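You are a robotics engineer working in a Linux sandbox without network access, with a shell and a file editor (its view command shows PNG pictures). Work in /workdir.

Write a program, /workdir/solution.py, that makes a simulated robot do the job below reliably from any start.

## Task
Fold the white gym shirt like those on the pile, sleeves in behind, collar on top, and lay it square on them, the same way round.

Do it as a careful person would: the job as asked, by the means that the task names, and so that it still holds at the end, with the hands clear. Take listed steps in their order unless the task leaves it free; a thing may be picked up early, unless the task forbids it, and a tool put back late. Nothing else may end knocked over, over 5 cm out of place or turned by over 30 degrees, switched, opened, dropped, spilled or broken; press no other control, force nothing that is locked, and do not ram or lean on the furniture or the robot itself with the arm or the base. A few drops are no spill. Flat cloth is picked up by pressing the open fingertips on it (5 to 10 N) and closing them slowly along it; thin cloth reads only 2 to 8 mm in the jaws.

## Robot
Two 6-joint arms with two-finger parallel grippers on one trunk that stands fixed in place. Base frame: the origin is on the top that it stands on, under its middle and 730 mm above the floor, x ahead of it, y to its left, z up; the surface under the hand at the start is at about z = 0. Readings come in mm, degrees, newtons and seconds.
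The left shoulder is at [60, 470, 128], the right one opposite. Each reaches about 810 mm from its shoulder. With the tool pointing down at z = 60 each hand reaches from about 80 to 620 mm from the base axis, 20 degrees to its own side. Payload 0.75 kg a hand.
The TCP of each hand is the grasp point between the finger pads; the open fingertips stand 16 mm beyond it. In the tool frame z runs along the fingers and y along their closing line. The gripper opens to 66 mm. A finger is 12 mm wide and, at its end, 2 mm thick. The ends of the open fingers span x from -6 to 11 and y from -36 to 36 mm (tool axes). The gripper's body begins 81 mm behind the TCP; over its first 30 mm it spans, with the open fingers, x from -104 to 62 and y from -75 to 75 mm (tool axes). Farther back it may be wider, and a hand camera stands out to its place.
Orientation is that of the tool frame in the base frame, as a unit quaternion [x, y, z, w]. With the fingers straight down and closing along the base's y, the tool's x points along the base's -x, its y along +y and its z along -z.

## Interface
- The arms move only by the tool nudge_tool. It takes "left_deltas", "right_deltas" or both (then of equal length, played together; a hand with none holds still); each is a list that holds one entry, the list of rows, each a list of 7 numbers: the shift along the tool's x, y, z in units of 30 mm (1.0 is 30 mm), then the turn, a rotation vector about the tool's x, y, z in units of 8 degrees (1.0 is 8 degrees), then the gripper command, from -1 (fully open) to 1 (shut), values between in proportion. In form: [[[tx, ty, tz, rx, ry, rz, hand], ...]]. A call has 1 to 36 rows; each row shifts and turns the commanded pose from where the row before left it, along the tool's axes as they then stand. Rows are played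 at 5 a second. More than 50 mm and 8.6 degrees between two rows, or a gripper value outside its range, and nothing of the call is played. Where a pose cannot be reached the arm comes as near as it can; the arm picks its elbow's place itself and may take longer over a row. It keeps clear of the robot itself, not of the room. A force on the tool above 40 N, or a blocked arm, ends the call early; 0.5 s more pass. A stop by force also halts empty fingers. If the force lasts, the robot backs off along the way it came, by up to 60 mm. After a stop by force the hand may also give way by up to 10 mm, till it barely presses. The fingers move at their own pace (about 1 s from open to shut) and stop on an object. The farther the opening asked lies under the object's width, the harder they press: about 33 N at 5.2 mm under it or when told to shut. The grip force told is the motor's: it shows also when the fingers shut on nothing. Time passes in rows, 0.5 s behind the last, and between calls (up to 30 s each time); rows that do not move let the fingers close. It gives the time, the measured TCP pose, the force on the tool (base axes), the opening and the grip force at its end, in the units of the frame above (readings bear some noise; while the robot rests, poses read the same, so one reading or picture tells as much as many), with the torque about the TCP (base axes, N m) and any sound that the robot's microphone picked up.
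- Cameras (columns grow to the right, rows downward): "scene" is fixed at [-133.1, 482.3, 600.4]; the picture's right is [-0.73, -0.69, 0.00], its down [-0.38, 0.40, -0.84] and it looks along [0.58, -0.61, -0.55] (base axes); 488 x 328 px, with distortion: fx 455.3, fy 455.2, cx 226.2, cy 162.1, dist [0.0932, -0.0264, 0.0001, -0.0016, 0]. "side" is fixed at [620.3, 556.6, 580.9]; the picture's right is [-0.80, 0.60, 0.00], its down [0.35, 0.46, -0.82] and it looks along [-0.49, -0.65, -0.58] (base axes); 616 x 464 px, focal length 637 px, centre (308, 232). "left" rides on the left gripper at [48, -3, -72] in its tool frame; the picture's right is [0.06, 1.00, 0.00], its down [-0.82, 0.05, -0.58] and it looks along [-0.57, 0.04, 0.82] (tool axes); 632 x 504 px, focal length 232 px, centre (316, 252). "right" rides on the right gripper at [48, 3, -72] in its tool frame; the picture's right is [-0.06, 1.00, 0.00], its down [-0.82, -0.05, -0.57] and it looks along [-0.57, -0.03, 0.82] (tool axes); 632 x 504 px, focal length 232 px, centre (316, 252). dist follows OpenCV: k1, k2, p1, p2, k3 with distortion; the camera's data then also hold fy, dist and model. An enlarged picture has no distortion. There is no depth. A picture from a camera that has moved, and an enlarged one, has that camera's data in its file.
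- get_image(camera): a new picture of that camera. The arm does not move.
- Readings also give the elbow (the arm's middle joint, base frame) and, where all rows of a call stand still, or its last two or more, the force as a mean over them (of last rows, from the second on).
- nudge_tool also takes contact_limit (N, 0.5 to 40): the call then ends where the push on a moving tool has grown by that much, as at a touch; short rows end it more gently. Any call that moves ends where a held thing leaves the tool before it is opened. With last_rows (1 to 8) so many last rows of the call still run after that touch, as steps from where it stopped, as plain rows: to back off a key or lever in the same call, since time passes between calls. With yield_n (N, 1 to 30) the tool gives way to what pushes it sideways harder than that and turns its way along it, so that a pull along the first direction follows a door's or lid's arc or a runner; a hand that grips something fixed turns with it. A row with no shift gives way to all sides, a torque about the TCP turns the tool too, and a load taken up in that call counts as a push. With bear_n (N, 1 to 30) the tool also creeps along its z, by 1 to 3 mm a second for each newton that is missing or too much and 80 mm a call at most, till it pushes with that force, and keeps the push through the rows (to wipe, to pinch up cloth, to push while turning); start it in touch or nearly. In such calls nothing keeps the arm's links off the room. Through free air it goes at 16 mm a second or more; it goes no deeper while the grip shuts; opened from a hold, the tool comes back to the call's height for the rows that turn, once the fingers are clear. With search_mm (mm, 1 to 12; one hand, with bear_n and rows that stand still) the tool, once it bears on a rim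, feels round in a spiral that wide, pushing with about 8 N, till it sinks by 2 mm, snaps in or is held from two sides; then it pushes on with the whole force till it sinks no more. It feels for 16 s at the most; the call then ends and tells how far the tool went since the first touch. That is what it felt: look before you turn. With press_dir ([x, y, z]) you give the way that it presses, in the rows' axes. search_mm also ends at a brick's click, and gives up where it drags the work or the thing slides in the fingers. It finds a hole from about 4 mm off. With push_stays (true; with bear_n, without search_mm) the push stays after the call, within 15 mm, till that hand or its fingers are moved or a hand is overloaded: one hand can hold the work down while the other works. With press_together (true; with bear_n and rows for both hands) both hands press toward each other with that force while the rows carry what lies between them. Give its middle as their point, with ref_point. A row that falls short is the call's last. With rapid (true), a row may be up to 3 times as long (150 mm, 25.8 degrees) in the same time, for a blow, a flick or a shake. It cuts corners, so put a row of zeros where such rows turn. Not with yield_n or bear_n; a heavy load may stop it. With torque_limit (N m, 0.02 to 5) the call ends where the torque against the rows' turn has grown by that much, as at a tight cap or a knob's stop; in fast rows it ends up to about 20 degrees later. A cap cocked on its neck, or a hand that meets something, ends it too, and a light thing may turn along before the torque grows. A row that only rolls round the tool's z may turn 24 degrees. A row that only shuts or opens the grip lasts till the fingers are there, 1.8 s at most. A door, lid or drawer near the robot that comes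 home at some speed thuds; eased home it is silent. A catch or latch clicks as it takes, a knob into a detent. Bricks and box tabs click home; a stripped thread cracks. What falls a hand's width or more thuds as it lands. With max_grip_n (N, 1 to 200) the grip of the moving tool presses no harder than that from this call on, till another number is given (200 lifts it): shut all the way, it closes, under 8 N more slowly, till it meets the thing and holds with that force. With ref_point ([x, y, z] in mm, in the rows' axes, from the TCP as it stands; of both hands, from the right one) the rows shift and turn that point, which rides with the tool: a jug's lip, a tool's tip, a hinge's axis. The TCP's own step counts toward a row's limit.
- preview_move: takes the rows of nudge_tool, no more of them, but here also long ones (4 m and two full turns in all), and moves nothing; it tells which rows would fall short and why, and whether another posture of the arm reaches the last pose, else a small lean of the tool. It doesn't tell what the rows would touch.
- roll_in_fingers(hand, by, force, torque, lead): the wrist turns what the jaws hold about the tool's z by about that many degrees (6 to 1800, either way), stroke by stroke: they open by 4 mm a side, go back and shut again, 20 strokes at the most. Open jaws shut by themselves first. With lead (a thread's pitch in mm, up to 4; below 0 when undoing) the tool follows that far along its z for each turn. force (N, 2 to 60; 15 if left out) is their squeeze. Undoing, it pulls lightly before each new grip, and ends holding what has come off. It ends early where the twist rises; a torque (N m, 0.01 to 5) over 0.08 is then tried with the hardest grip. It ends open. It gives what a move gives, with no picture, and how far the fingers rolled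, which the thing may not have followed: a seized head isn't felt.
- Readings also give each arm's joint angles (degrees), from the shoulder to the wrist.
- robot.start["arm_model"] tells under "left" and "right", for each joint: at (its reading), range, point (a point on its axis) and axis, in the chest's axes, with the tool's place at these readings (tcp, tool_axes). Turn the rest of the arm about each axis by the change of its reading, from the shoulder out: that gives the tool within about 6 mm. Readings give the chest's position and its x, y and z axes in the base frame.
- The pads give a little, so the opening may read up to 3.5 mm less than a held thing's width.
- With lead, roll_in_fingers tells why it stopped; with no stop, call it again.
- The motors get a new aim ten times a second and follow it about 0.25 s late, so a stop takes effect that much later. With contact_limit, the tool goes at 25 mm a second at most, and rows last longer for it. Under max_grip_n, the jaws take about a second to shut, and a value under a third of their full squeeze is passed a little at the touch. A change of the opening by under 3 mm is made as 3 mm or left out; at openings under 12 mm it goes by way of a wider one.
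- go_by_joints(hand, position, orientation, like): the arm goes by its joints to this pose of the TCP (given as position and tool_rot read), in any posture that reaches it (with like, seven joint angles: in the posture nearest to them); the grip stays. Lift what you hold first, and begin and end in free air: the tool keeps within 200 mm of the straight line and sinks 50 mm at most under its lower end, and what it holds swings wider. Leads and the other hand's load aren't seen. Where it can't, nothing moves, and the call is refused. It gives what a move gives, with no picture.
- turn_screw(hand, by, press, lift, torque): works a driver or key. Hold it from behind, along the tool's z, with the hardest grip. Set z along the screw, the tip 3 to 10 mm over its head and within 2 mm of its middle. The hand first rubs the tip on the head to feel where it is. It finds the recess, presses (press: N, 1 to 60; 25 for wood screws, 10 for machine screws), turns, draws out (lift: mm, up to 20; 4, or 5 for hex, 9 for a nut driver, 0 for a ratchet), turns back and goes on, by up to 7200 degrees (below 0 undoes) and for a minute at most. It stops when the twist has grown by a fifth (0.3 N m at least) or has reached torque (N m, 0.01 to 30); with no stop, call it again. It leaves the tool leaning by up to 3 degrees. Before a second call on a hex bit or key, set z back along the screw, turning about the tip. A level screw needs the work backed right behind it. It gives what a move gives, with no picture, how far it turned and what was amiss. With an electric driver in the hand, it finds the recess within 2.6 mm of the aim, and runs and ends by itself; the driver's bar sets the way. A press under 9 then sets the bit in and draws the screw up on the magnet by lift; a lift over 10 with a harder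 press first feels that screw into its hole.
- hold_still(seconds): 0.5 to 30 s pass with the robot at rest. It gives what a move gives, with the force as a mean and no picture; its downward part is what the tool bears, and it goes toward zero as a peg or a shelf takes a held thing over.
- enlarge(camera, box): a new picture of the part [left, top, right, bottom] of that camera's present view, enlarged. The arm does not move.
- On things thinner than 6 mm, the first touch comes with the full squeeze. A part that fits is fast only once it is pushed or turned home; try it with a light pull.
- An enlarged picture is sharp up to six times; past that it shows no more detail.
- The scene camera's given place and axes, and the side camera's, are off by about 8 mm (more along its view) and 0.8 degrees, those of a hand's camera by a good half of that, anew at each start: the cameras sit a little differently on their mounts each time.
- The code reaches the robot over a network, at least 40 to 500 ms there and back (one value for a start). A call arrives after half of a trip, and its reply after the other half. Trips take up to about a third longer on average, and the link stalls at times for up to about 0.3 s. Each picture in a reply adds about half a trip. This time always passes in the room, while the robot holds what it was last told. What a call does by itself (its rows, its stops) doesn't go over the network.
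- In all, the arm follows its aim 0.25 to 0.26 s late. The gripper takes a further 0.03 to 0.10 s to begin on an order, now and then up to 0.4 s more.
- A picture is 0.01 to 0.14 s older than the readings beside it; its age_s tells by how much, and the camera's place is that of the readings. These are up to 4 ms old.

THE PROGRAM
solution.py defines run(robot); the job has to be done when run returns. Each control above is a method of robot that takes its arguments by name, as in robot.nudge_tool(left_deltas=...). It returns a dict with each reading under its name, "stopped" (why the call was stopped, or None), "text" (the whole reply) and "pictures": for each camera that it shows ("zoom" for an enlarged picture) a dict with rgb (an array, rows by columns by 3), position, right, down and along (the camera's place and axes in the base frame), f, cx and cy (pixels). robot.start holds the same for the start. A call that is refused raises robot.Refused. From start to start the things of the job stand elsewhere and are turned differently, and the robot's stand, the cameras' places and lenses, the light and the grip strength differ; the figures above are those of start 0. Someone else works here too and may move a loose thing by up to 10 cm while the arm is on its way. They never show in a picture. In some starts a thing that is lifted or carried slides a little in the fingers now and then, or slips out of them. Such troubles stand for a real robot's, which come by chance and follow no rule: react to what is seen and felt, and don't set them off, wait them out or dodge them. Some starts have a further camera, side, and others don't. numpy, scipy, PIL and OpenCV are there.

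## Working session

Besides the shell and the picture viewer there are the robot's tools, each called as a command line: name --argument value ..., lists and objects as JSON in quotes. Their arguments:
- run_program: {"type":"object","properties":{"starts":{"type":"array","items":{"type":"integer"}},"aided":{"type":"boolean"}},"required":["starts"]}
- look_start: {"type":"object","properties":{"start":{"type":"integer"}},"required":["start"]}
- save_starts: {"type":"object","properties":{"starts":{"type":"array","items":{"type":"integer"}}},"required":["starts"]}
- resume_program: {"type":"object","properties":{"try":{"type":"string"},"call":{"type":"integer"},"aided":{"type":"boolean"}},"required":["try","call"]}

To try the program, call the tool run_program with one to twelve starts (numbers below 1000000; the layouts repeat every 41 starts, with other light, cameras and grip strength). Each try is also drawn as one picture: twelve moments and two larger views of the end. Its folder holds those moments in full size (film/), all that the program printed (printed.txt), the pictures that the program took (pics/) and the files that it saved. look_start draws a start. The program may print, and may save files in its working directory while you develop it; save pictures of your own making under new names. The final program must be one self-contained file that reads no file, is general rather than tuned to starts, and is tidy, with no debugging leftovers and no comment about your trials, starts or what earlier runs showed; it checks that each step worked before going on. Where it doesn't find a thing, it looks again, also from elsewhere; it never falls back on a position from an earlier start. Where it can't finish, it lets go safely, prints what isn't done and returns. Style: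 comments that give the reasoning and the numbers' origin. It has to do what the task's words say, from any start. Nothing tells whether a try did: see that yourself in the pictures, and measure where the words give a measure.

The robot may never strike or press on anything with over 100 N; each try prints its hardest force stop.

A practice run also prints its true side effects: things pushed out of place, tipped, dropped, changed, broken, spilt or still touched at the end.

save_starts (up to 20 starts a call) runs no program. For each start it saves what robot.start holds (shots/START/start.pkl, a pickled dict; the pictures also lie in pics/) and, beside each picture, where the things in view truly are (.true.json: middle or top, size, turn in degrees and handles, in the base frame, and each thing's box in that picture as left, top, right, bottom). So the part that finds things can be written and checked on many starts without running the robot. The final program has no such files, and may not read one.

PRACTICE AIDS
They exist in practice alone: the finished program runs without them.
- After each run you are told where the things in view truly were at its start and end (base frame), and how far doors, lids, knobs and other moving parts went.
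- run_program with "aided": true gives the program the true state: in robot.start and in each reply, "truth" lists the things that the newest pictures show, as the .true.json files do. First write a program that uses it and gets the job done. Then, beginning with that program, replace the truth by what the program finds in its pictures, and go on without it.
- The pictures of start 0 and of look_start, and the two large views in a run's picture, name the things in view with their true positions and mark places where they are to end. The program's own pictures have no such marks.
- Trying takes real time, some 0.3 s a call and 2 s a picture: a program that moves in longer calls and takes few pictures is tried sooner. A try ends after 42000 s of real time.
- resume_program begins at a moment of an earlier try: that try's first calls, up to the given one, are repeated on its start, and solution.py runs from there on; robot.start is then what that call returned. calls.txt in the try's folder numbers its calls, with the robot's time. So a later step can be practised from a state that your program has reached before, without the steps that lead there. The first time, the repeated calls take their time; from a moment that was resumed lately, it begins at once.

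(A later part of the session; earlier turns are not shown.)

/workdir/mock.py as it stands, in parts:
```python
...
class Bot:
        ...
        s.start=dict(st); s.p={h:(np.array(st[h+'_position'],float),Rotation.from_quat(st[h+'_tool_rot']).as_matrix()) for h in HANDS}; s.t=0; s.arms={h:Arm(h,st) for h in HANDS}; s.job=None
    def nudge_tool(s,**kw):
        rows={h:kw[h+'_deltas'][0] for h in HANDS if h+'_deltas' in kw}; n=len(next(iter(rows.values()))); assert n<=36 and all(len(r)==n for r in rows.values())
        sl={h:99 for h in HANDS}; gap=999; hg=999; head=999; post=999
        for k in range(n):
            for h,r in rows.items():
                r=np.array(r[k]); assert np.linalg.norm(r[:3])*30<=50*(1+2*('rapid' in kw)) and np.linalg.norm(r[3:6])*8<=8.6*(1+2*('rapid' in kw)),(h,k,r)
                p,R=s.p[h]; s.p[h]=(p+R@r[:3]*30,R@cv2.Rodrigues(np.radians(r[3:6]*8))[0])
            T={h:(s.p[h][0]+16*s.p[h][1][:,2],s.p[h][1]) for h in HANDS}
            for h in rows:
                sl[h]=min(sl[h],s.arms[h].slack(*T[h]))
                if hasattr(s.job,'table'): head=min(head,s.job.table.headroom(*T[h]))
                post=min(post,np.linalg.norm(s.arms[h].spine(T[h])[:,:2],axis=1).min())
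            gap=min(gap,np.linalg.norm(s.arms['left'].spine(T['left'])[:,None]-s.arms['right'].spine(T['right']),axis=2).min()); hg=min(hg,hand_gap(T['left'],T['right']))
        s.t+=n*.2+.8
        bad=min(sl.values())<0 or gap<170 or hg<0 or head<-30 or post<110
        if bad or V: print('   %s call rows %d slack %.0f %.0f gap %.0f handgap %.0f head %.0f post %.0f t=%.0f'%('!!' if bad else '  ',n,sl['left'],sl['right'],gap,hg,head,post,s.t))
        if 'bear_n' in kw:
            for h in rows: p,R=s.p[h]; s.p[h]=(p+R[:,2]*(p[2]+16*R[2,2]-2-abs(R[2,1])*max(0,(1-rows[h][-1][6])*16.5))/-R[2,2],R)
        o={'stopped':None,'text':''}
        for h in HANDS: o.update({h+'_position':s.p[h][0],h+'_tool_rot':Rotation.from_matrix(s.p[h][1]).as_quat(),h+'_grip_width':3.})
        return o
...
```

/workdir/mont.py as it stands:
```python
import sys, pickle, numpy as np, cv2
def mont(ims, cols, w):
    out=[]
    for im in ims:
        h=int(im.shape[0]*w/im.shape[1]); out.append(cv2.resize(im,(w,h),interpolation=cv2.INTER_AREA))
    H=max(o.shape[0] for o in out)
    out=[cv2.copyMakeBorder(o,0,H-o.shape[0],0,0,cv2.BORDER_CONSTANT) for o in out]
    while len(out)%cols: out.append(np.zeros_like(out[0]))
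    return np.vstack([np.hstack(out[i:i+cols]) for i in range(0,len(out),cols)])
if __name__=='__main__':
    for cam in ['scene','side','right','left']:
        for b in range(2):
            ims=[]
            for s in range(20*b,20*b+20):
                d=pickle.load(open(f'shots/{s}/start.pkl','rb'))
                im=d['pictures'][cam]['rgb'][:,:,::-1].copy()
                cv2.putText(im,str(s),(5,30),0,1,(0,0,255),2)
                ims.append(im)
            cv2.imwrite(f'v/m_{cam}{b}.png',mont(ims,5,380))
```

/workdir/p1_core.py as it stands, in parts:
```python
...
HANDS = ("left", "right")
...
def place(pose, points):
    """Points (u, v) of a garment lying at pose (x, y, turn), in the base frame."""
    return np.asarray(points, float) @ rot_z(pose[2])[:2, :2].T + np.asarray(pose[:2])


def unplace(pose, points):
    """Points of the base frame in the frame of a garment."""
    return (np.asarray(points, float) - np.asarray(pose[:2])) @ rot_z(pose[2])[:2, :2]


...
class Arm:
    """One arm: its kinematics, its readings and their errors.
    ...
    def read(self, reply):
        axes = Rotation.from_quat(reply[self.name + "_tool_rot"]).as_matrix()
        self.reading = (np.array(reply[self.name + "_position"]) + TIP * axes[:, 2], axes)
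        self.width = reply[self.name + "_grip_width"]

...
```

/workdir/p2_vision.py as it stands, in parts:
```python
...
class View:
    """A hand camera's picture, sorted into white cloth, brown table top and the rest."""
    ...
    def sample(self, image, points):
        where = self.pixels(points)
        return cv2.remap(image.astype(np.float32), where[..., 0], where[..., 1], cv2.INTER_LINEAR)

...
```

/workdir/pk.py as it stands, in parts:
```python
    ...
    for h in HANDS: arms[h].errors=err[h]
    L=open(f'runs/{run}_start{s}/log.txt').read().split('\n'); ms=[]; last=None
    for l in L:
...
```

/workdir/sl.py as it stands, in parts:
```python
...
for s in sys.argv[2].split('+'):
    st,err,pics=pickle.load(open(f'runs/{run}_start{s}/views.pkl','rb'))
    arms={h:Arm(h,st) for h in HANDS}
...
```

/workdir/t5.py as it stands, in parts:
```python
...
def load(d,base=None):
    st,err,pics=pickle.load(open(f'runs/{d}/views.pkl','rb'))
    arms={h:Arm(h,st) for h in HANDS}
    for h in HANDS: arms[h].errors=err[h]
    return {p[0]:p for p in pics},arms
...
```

View /workdir/v/show.png

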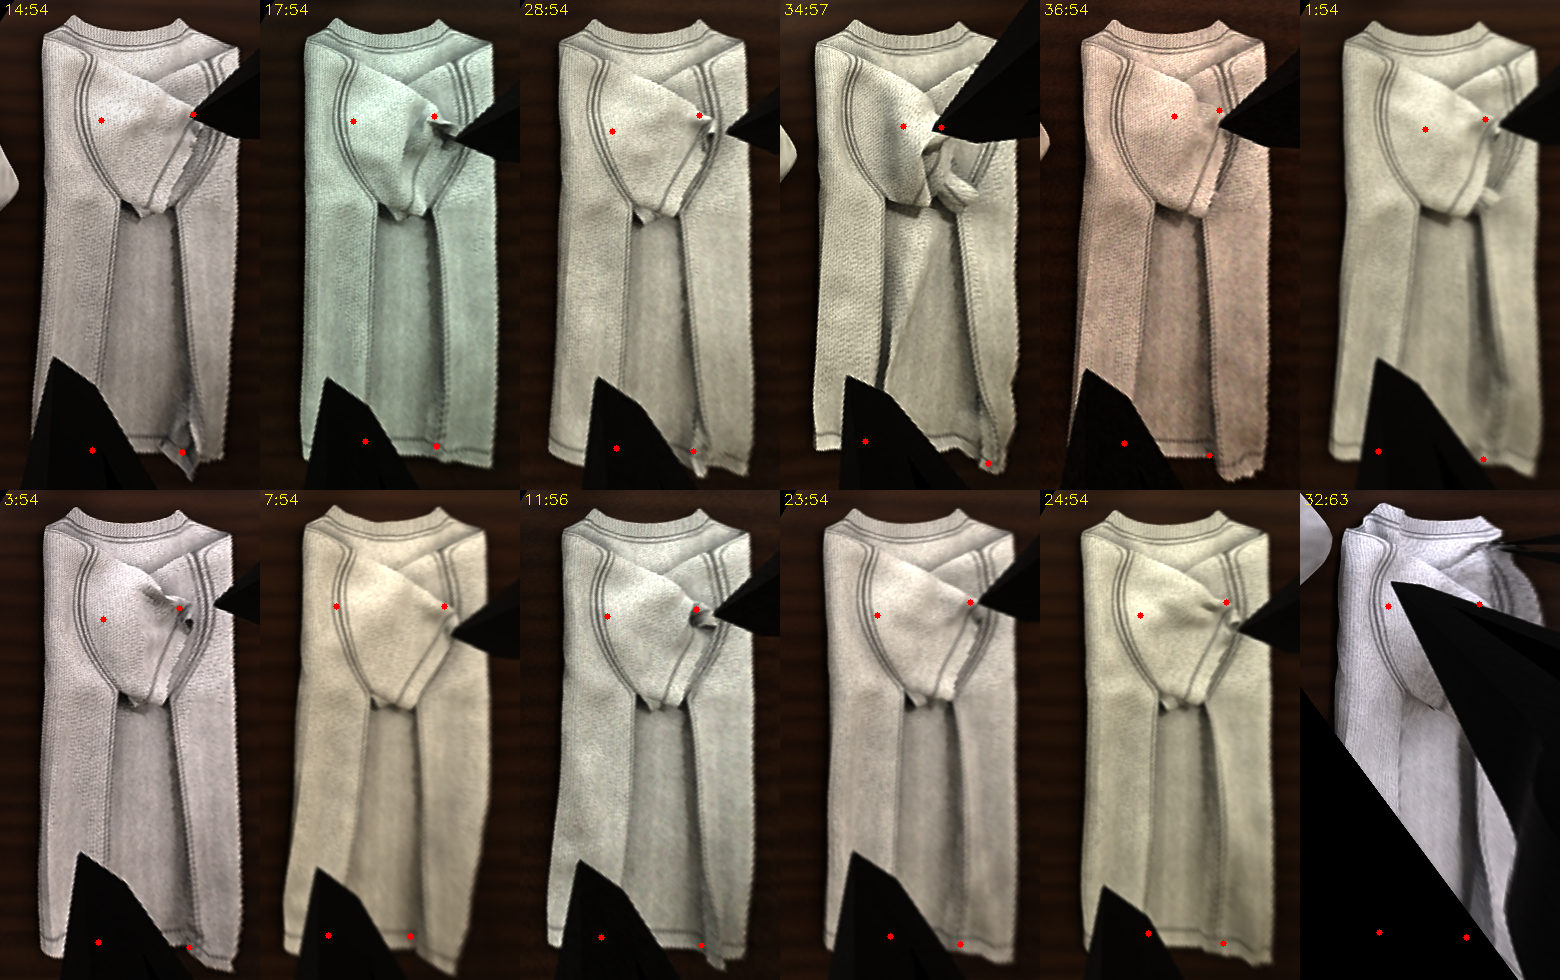

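View /workdir/runs/020_start28/film.png

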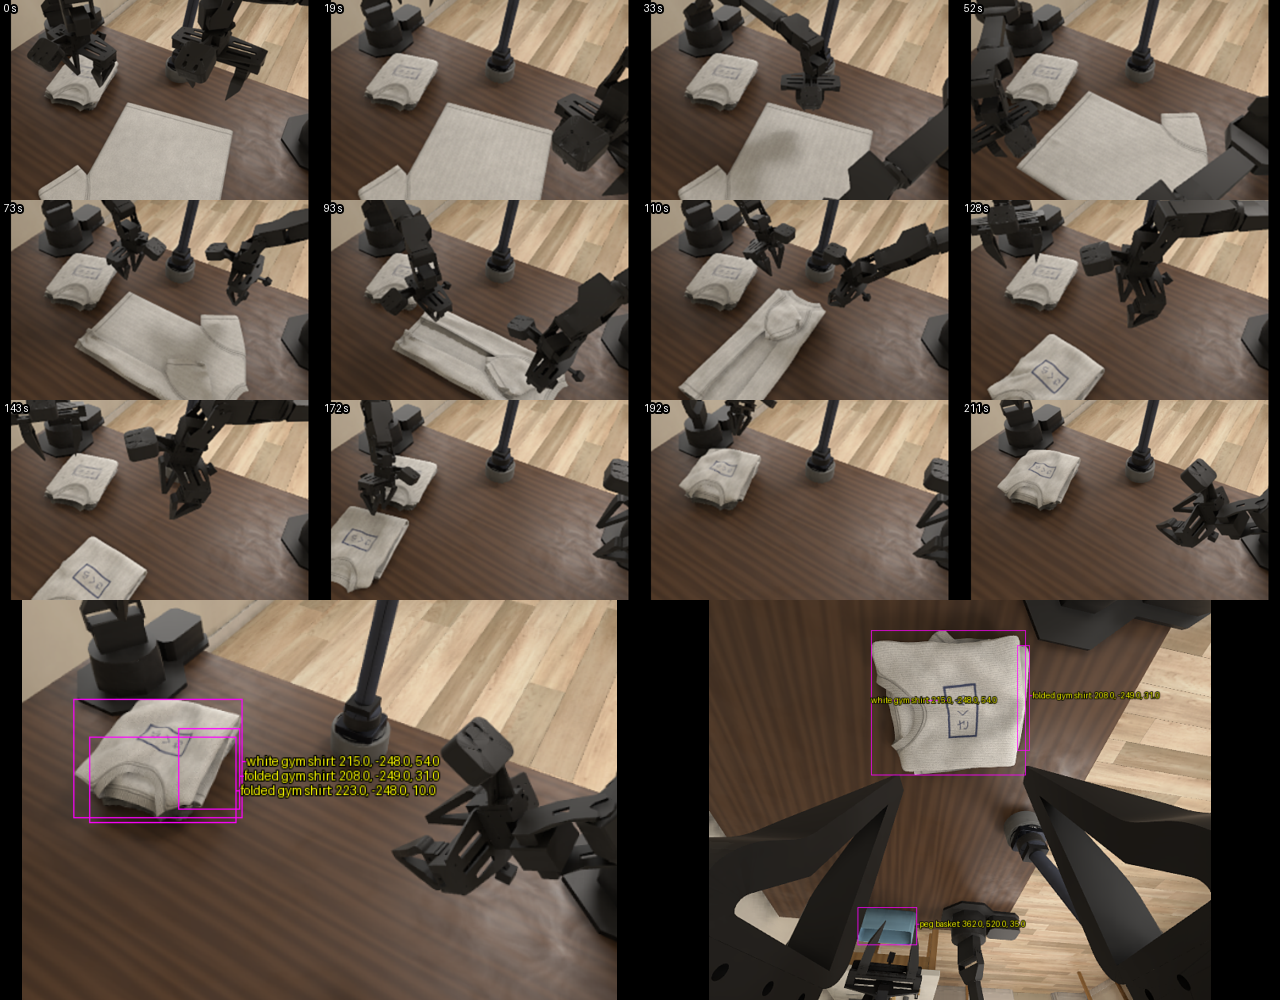

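```bash
cd /workdir && for s in 32; do echo == $s; sed -n '/^slide \[ *3/,/^pile /p' runs/020_start$s/log.txt | grep -v "pile 10" | cut -c1-150 | sed -e 's/  */ /g' -e 's/nudge_tool//' -e 's/t=.*wall=[0-9]*//' -e 's/rot \[[^]]*\]//' | head -70; done; echo; grep -E "^fold|PINCH|hover|measure|stopped" runs/020_start34/log.txt | head -22 | cut -c1-200| sed -e 's/  */ /g'
```

```text
== 32
slide [345.2 -88.5 89.9] -> [588. 24. 180.] {'left': array([405., 0.]), 'right': array([75., 0.])} 23
 #48  rows=14 {} 
 l tip [347.6 315.8 59.9] err [ 1.8 -0.7 7.9]  F [-0.2 -1. 2.7] w 19.4
 r tip [345.3 -8.9 72.3] err [-0. 4.6 20.2]  F [1.4 2.8 1.5] w 20.5
 #49  rows=3 {} 
 l tip [345.6 317.7 16. ] err [-0.3 1.2 -1. ]  F [ 1.2 -0.6 3.2] w 19.4
 r tip [344.4 -12.9 16.2] err [-0.9 0.7 -0.8]  F [0.8 2. 3.2] w 20.5
 #50  rows=5 {'bear_n': 5.0} 
 l tip [346.2 317.8 4.6] err [ 0.5 0. -11.3]  F [0.1 0. 2.7] w 19.4
 r tip [344.5 -13.1 1.5] err [ 0.1 -0.2 -14.7]  F [0.9 2.5 4.2] w 20.5
 #51  rows=22 {'bear_n': 5.0} 
 l tip [176.7 27.3 -0.2] err [ 0.8 3.2 -4.8]  F [-0.4 8.7 7.5] w 19.4
 r tip [517.3 24.4 7.1] err [-2.7 0.4 5.6]  F [-7.8 -6.5 5.9] w 20.5
 #52  rows=12 {} 
 l tip [250.5 181.5 237.3] err [ -1.5 -3.5 -12.8]  F [ 2.7 -5.7 3.4] w 65.9
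 r tip [ 264.2 -131.6 239.1] err [ 3.9 3.9 -10.9]  F [3.3 5.2 2. ] w 65.9
 #53 pic left
 #54 pic right [[565, 38, 18], [553, -42, 18], [234, 78, 16], [232, -13, 11]] [139.0, 33.0, 2.0] 28.0
measure [588. 24. 180. 7.9 7.5 93.6 90.8 89.7 100.4] -> [581.4 10.2 177. 9.9 9.5 98.7 88.7 95.4 95.5] borne 0.95
fold left [179.2 110.8 2. ] [557. 102.1 24. ] yaw 90 lean 20 roll 0 slack 6 head 72 gap 40
fold right [168.5 -41. 2. ] [550.2 -71.9 24. ] yaw -90 lean 28 roll 0 slack 5 head 17 gap 40
 #55  rows=7 {} 
 r tip [145.1 -70.3 76.1] err [-1.7 0.1 11.6]  F [0.2 0.8 2.3] w 40.0
 l tip [164.4 133.1 79.6] err [ 4.1 -1.2 11.5]  F [ 1. -0.2 2.4] w 40.0
 #56 pic right [[565, 38, 18], [553, -42, 18], [234, 78, 16], [232, -13, 11]] [139.0, 33.0, 2.0] 28.0
 hover right [-1.3 -0.4] 1.00
 #57 pic left
 hover left [-1.5 -2. ] 1.00
 #58  rows=3 {} 
 r tip [142.4 -49.9 9.2] err [-4.6 -4.9 -6.5]  F [-2. -4.6 1. ] w 40.0
 l tip [156.7 112.3 15.2] err [-1.3 -1. -1.2]  F [ 0. -0.9 2.4] w 40.0
 #59  rows=5 {'bear_n': 7.0} 
 r tip [145.2 -41.4 4.1] err [ 2.5 8.6 -5.2]  F [-1.7 -6. 9.5] w 40.0
 l tip [157.1 107.3 5.7] err [ 0.2 -5. -9.4]  F [-1.4 6.4 12.6] w 40.0
 #60  rows=6 {'bear_n': 7.0} 
 r tip [161.9 -39.3 3.8] err [-3.2 3.1 -0.3]  F [-4.6 -6.2 8.2] w 0.0
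 l tip [173. 104.1 6.1] err [-4.2 -2.1 0.5]  F [-4.4 3.9 10.7] w 4.0
PINCH 0 40 {'right': 0.0, 'left': 4.0}
 #61  rows=2 {} 
 r tip [161.9 -62.1 33.5] err [ 1.1 1.1 -14. ]  F [ 0.3 5.9 -1.6] w 0.0
 #62  rows=2 {} 
 r tip [153.5 -71. 66.1] err [ 2.5 -0.3 1.7]  F [ 1.8 5.9 -0.5] w 48.6
 #63 pic right [[561, 48, 18], [551, -39, 18], [229, 78, 15], [226, -13, 11]] [138.0, 38.0, 2.0] 28.0
 hover right [-4.1 3.5] 0.96
 #64  rows=3 {} 
 r tip [147.2 -45.6 22. ] err [-0.9 -4.3 6.2]  F [-1.3 -4.5 0.7] w 48.6
 #65  rows=5 {'bear_n': 7.0} 
 r tip [148.4 -40. 8.6] err [ 1.1 5.7 -13.3]  F [-1.5 -5.6 1.3] w 48.6
 #66  rows=6 {'bear_n': 7.0} 
 r tip [170.6 -34.3 6.3] err [-2. 7. -2.4]  F [-2. -6.6 8.4] w 0.0
PINCH 1 40 {'right': 0.0}
 #67  rows=2 {} 
 r tip [169.5 -54.3 37.2] err [ 0.4 4.2 -12.7]  F [ 1. 5.8 -2. ] w 0.0
 #68  rows=2 {} 
 r tip [157.3 -71.2 66. ] err [ 2.3 -0.3 1.6]  F [ 2.4 6.1 -1.6] w 55.8
 #69 pic right [[561, 48, 18], [551, -39, 18], [229, 78, 15], [227, -13, 11]] [138.0, 38.0, 2.0] 28.0
 hover right [-3.9 3.8] 0.96
 #70  rows=3 {} 
 r tip [150.9 -48.7 23.4] err [-1.3 -7.4 7.6]  F [-0.9 -5.3 -0.1] w 56.5
 #71  rows=5 {'bear_n': 7.0} 
 r tip [151.4 -41.3 9.5] err [ 0.2 7.4 -13.9]  F [-0.9 -5.8 1.5] w 56.5
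 #72  rows=6 {'bear_n': 7.0} 
 r tip [177.6 -35.6 4.4] err [-1.8 7.2 -5.1]  F [-2.8 -5.2 5.1] w 1.8
PINCH 2 40 {'right': 1.8}
 #73  rows=9 {'rapid': True} 
 l tip [533.6 102.7 78. ] err [ -4.2 -0.3 -12. ]  F [-10. 7. -2.4] w 4.0
 r tip [526.2 -71.7 84.8] err [-4.6 -0.9 -6.2]  F [-9.4 -6. -0.1] w 1.8
 #74 pic scene
 #75 pic side
 #76  rows=2 {} 

measure [356. -56. 85. 0. 0. 0. 0. 0. 0.] -> [349.5 -53.2 83.4 0. 0. 0. 0. 0. 0. ] borne 0.75
fold left [610.4 248.8 2. ] [368.6 276.9 14. ] yaw -75 lean 28 roll 18 slack 7 head 47 gap 196
fold right [483. -50.5 2. ] [404.3 -41.4 14. ] yaw 90 lean 20 roll 18 slack 18 head 22 gap 196
 hover left [-6.3 -6.2] 1.00
 hover right [-5. 1.5] 1.00
PINCH 0 42 {'left': 2.0, 'right': 3.9}
measure [349.5 -53.2 83.4 0. 0. 0. 0. 92.7 92.7] -> [348.2 -54.4 82. 0. 11.8 0. 0. 98.4 101. ] borne 0.96
fold left [171.9 303.7 2. ] [420.5 268.7 14. ] yaw 90 lean 0 roll 35 slack 13 head 19 gap 101
fold right [219.7 -18.1 2. ] [303.8 -30. 14. ] yaw -90 lean 0 roll 35 slack 16 head 50 gap 101
 hover left [-0.7 -1.2] 1.00
 hover right [0.9 6.8] 1.00
PINCH 0 42 {'left': 2.3, 'right': 3.5}
measure [348.2 -54.4 82. 0. 11.8 89.9 88.6 98.4 101. ] -> [345.3 -64.5 83.1 5.7 11.5 91.1 91.8 102.6 102.4] borne 0.99
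measure [596. 32. 175. 5.7 11.5 91.1 91.8 102.6 102.4] -> [588.4 11.6 169.9 18.1 17.7 92.8 92.5 105.9 98.2] borne 0.96
fold left [205.1 163.6 2. ] [566.6 110.2 24. ] yaw 90 lean 35 roll 0 slack 10 head 46 gap 64
fold right [174.9 7.7 2. ] [536.8 -68. 24. ] yaw -90 lean 20 roll 0 slack 14 head 30 gap 64
 hover right [-0.4 -1.4] 1.00
 hover left [-2.8 -3.9] 0.73
PINCH 0 40 {'right': 3.9, 'left': 2.7}
measure [488.7 32.3 -10.1] [225. 191.5] -> [487.4 34.9 -11.6 214.3 214.7] borne 0.96
measure [487.4 34.9 -11.6] [214.3 214.7] -> [496.1 44.2 -8.8 220.1 217.1] borne 0.95
measure [447. -87.4 23.6] [220.1 217.1] -> [448.2 -79. 21.1 217.4 215.5] borne 0.90
```

View /workdir/runs/020_start32/film.png

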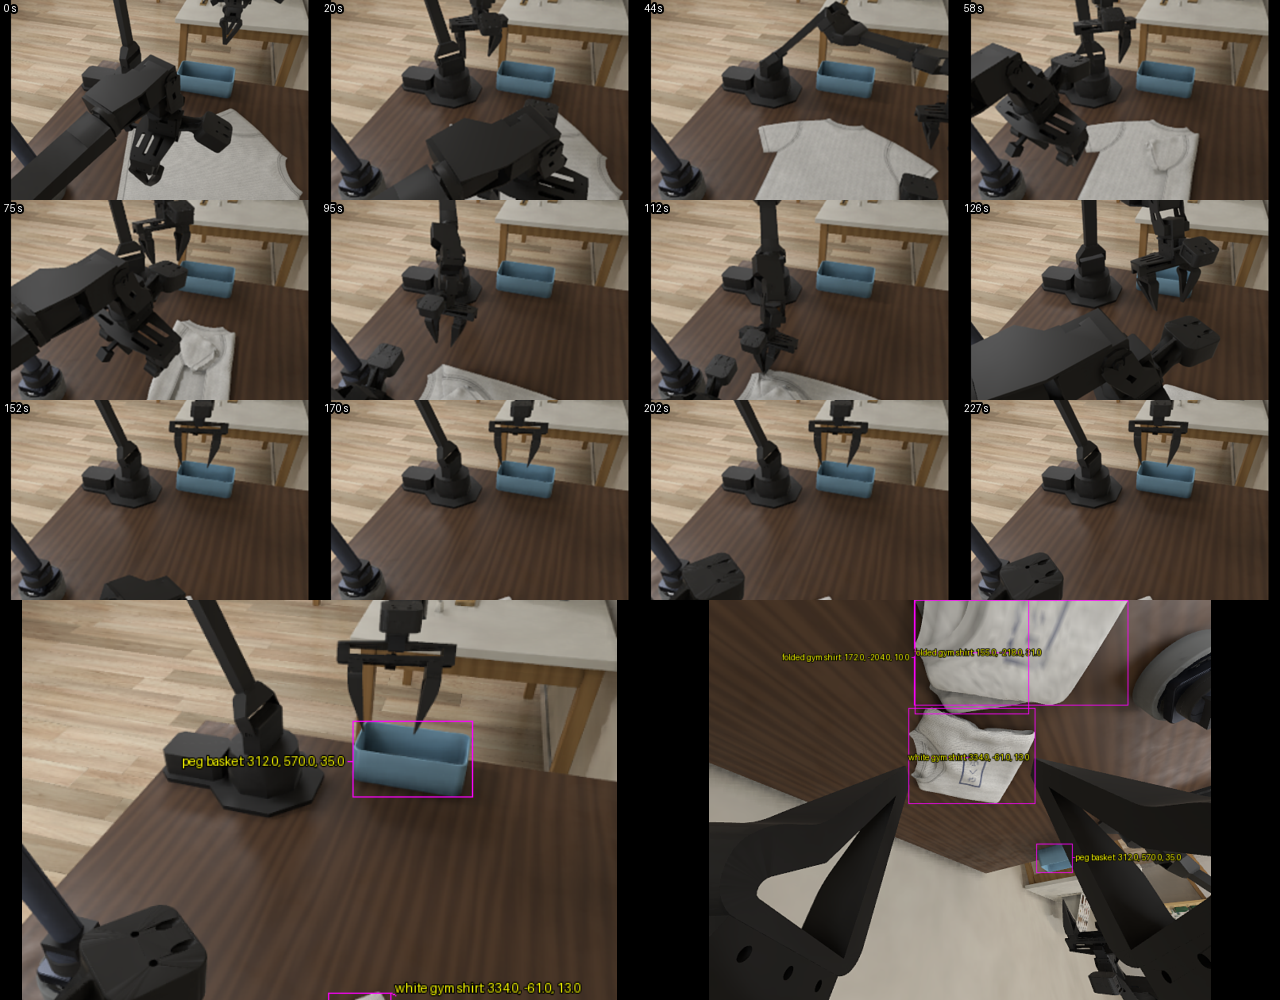

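```bash
cd /workdir && cat > sv2.py <<'E'
# sleeve tips in the package frame right after the collar fold
import sys,pickle,re,glob
exec(''.join(open(f).read() for f in ('p1_core.py','p2_vision.py')))
for d in sorted(glob.glob(f'runs/{sys.argv[1]}_start*')):
    st,err,pics=pickle.load(open(f'{d}/views.pkl','rb'))
    L=open(f'{d}/log.txt').read().split('\n'); ms=[]; last=None
    for l in L:
        m=re.match(r'\s+#(\d+) pic right',l)
        if m: last=int(m.group(1))
        if l.startswith('measure') and l.count('[')==3: ms.append((last,np.array(re.findall(r'\[([^\]]*)\]',l)[2].split(),float)))
    if not ms: continue
    n,fr=ms[0]; T=[p for p in pics if p[0]==n][0][4]
    R=[p for p in pics if p[1]=='right' and 'package' not in p[3]]; f0=R[-1][3]['pose']; T0=R[-2][4]
    if not T: continue
    f=lambda fr,T,ks:[np.r_[unplace(fr,T[0]['own_corners'][k][:2]),T[0]['own_corners'][k][2]].round().astype(int).tolist() for k in ks]
    print(d[-7:],L[0][:60] if L[0][0]=='{' else '','before',f(f0,T0,(2,3)),'after',f(fr,T,(2,3)),'hem',f(fr,T,(0,1)),'size',fr[3:],'top',T[0]['top_z'], open(f'{d}/printed.txt').read()[:70].strip())
E
python3 sv2.py 020; python3 sv2.py 014; python3 sv2.py 013 2>&1 | tail -12
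```

```text
_start1  before [[351, -56, 17], [341, 4, 13]] after [[42, -7, 12], [24, -15, 16]] hem [[72, 52, 9], [68, -56, 10]] size [218.4 205.1] top 34.0 {'dragn': 3.0}
start11  before [[350, -47, 23], [344, 42, 12]] after [[24, 6, 5], [3, -32, 15]] hem [[75, 53, 14], [72, -39, 15]] size [216.5 200.2] top 38.0 None
start14  before [[356, -64, 18], [349, 28, 11]] after [[35, -70, 9], [53, 15, 10]] hem [[77, 47, 15], [73, -41, 15]] size [222.5 202.3] top 37.0 None
start17  before [[354, -44, 30], [348, 36, 11]] after [[34, -11, 13], [11, -43, 17]] hem [[68, 46, 10], [64, -26, 10]] size [218.2 195.8] top 38.0 {'dragn': 3.0}
start23  before [[357, -60, 21], [344, 33, 12]] after [[58, 10, 12], [15, -38, 15]] hem [[72, 45, 10], [65, -24, 9]] size [221.4 189.7] top 33.0 {'gu': -12}
start24  before [[357, -57, 20], [345, 30, 15]] after [[21, -78, 6], [14, -40, 25]] hem [[65, 52, 9], [59, -12, 10]] size [222.6 192.7] top 36.0 {'gu': 0}
start28  before [[354, -49, 24], [338, 37, 15]] after [[3, -102, 15], [5, -43, 25]] hem [[68, 46, 9], [68, -32, 14]] size [219.8 197.8] top 36.0 {'dragn': 3.0}
_start3  before [[352, -49, 22], [340, 26, 14]] after [[33, 17, 8], [12, -23, 18]] hem [[76, 52, 13], [74, -35, 9]] size [217.7 198.9] top 41.0 None
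start32  before [[355, -49, 15], [354, 42, 11]] after [[49, -17, 12], [26, -18, 11]] hem [[78, 25, 13], [70, -46, 11]] size [224.2 198.1] top 38.0 None
start34  before [[342, -32, 27], [344, 6, 16]] after [[-4, -111, 1], [19, 71, 14]] hem [[86, 87, 10], [75, -45, 15]] size [214.3 214.7] top 37.0 None
start36  before [[359, -50, 17], [354, -4, 22]] after [[19, -97, 14], [21, 27, 9]] hem [[78, 44, 15], [74, -50, 12]] size [216.8 197. ] top 37.0 None
_start7  before [[353, -54, 18], [353, 53, 11]] after [[40, -36, 7], [10, -43, 22]] hem [[63, 16, 17], [66, -51, 9]] size [224.9 190.1] top 37.0 {'dragn': 3.0}
_start0  before [[353, -55, 18], [351, 42, 12]] after [[48, -14, 5], [24, -47, 26]] hem [[76, 38, 11], [67, -50, 12]] size [219.4 193.9] top 40.0 {'fast': 3, 'pin': 18}
_start1  before [[348, -49, 16], [334, 33, 12]] after [[-10, 48, 11], [-31, -36, 19]] hem [[89, 28, 14], [100, -48, 14]] size [221.  193.4] top 44.0 {'way': -90, 'pin': 32, 'lift': 110, 'endu': 10, 'flip': True, 'tilt':
start14  before [[355, -59, 14], [341, 31, 10]] after [[19, 51, 14], [2, -41, 23]] hem [[80, 9, 28], [86, -58, 24]] size [232.9 193.5] top 47.0 {'flip': True, 'crise': 1.0, 'spread': 20, 'pin': 20, 'tilt': 20, 'pro
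start15  before [[349, -48, 21], [348, 44, 6]] after [[-8, 36, 5], [15, -43, 24]] hem [[83, 42, 13], [85, -41, 11]] size [218.6 197.4] top 43.0 {'fast': 3, 'crise': 0.65, 'pin': 24, 'tilt': 25, 'proll': 30, 'stroke
_start2  before [[345, -37, 24], [347, 39, 10]] after [[-62, 11, 6], [-21, -51, 13]] hem [[108, 77, 18], [131, -13, 21]] size [250.1 205. ] top 61.0 {'fast': 2, 'pin': 24, 'tilt': 20, 'proll': 30, 'sliden': 7.0}
start24  before [[360, -57, 19], [348, 29, 14]] after [[10, -67, 8], [2, -31, 27]] hem [[74, 49, 9], [68, -14, 9]] size [217.2 191.6] top 38.0 {'way': -90, 'pin': 32, 'lift': 110, 'endu': 10, 'fast': 6, 'spread':
start29  before [[355, -55, 18], [347, 37, 11]] after [[53, -26, 9], [21, -38, 24]] hem [[66, 47, 9], [65, -30, 16]] size [226.4 198.4] top 38.0 {'way': -90, 'pin': 32, 'lift': 110, 'endu': 10, 'fast': 3, 'crise': 1
start30  before [[355, -53, 19], [341, 39, 13]] after [[-35, -61, 12], [7, -48, 31]] hem [[93, 41, 11], [88, -37, 15]] size [209.4 195. ] top 48.0 {'way': -90, 'pin': 26, 'lift': 110, 'endu': 10, 'fast': 2, 'crise': 0
start33  before [[346, -52, 16], [344, 49, 11]] after [[6, 54, 9], [0, -47, 14]] hem [[95, 23, 11], [92, -35, 22]] size [217.1 189.2] top 54.0 {'flip': True, 'crise': 0.7, 'pin': 14, 'pout': 14, 'fbite': 52, 'fjaw
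_start4  before [[351, -52, 13], [343, 45, 10]] after [[7, 45, 10], [-7, -50, 16]] hem [[99, 44, 13], [89, -30, 12]] size [215.5 195.3] top 39.0 {'flip': True, 'pin': 18, 'stroke': 1}
_start6  before [[348, -40, 15], [341, 49, 10]] after [[16, 32, 9], [2, -41, 15]] hem [[102, 45, 12], [96, -81, 26]] size [224.9 199.8] top 37.0 {'way': -90, 'pin': 32, 'lift': 95, 'endu': 10, 'flip': True, 'tilt':
_start9  before [[352, -58, 15], [347, 42, 8]] after [[-5, 60, 10], [-6, -45, 14]] hem [[102, 43, 14], [102, -40, 19]] size [220.7 187. ] top 40.0 {'way': -90, 'pin': 36, 'lift': 110, 'endu': 10, 'flip': True, 'tilt':
```

```bash
cd /workdir && cat > pk2.py <<'E'
# pk2.py RUN starts k cols -> rectified package from both hands at its k-th measurement
import sys,pickle,re
exec(''.join(open(f).read() for f in ('p1_core.py','p2_vision.py')))
from mont import mont
run=sys.argv[1]; ims=[]
for s in sys.argv[2].split('+'):
    st,err,pics=pickle.load(open(f'runs/{run}_start{s}/views.pkl','rb'))
    arms={h:Arm(h,st) for h in HANDS}
    for h in HANDS: arms[h].errors=err[h]
    L=open(f'runs/{run}_start{s}/log.txt').read().split('\n'); ms=[]; last=None
    for l in L:
        m=re.match(r'\s+#(\d+) pic right',l)
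        if m: last=int(m.group(1))
        if l.startswith('measure') and l.count('[')==3: ms.append((last,np.array(re.findall(r'\[([^\]]*)\]',l)[2].split(),float)[:3]))
    n0,fr=ms[int(sys.argv[3])]
    for n in (n0-1,n0):
        n,cam,p,J,T=[p for p in pics if p[0]==n][0]
        rgb=cv2.imdecode(p['rgb'],1); v=View(dict(p,rgb=rgb),arms[cam])
        g=np.stack(np.meshgrid(np.arange(150,-150,-1.),np.arange(135,-135,-1.),indexing='ij'),-1)
        im=v.sample(rgb,np.dstack([place(fr,g),np.full(g.shape[:2],20)]))
        im=np.clip(im*235./np.percentile(im,97),0,255)/255; im=(255*im**1.6).astype(np.uint8)[...,::-1].copy()
        cv2.rectangle(im,(135-94,150-114),(135+94,150+114),(0,200,0),1)
        cv2.putText(im,f'{s}:{n}',(3,14),0,0.5,(0,255,255),1); ims.append(im)
cv2.imwrite('v/show.png',mont(ims,int(sys.argv[4]),270))
E
python3 pk2.py 014 1+14+33+4+6+9+15+0+29 0 6; for s in 1 14 33 4 6 9 15 30 2; do echo $s $(cat runs/014_start$s/printed.txt | cut -c1-260); done; grep -n "^P = " -A4 old_p4_run014.py
```

```text
1 {'way': -90, 'pin': 32, 'lift': 110, 'endu': 10, 'flip': True, 'tilt': 20, 'proll': 20, 'fbite': 36, 'fjaws': 48, 'back': 24}
14 {'flip': True, 'crise': 1.0, 'spread': 20, 'pin': 20, 'tilt': 20, 'proll': 20, 'sliden': 7.0, 'stretch': 28}
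33 {'flip': True, 'crise': 0.7, 'pin': 14, 'pout': 14, 'fbite': 52, 'fjaws': 62, 'iron': 2}
4 {'flip': True, 'pin': 18, 'stroke': 1}
6 {'way': -90, 'pin': 32, 'lift': 95, 'endu': 10, 'flip': True, 'tilt': 25, 'proll': 40, 'croll': 25, 'fpull': 20}
9 {'way': -90, 'pin': 36, 'lift': 110, 'endu': 10, 'flip': True, 'tilt': 0, 'fast': 3, 'stroke': 2}
15 {'fast': 3, 'crise': 0.65, 'pin': 24, 'tilt': 25, 'proll': 30, 'stroke': 2}
30 {'way': -90, 'pin': 26, 'lift': 110, 'endu': 10, 'fast': 2, 'crise': 0.75, 'tilt': 20, 'proll': 20, 'iron': 1, 'stretch': 28}
2 {'fast': 2, 'pin': 24, 'tilt': 20, 'proll': 30, 'sliden': 7.0}
5:P = dict(out=8, jaws=42, force=7.0, roll=35, rise=0.9, slack=0.08, slack2=0.05, low=14, allow=0, sallow=20, tipout=3, tipu=11, hemu=18,
6-         sliden=5.0, stretch=14, flip=False, back=34, hbite=32, hjaws=44, fbite=44, fjaws=56,
7-         cbite=28, cjaws=40, cin=16, crise=0.9, croll=0, clow=24, cpull=26, fpull=5, fast=6, spread=12, iron=0,
8-         way=180, pin=20, pout=12, tilt=0, lift=100, skim=60, proll=0, gap=35, endu=8, dragn=3.0, dragjaws=40, drows=12, stroke=0, strokez=18, stop=99)
9-
```

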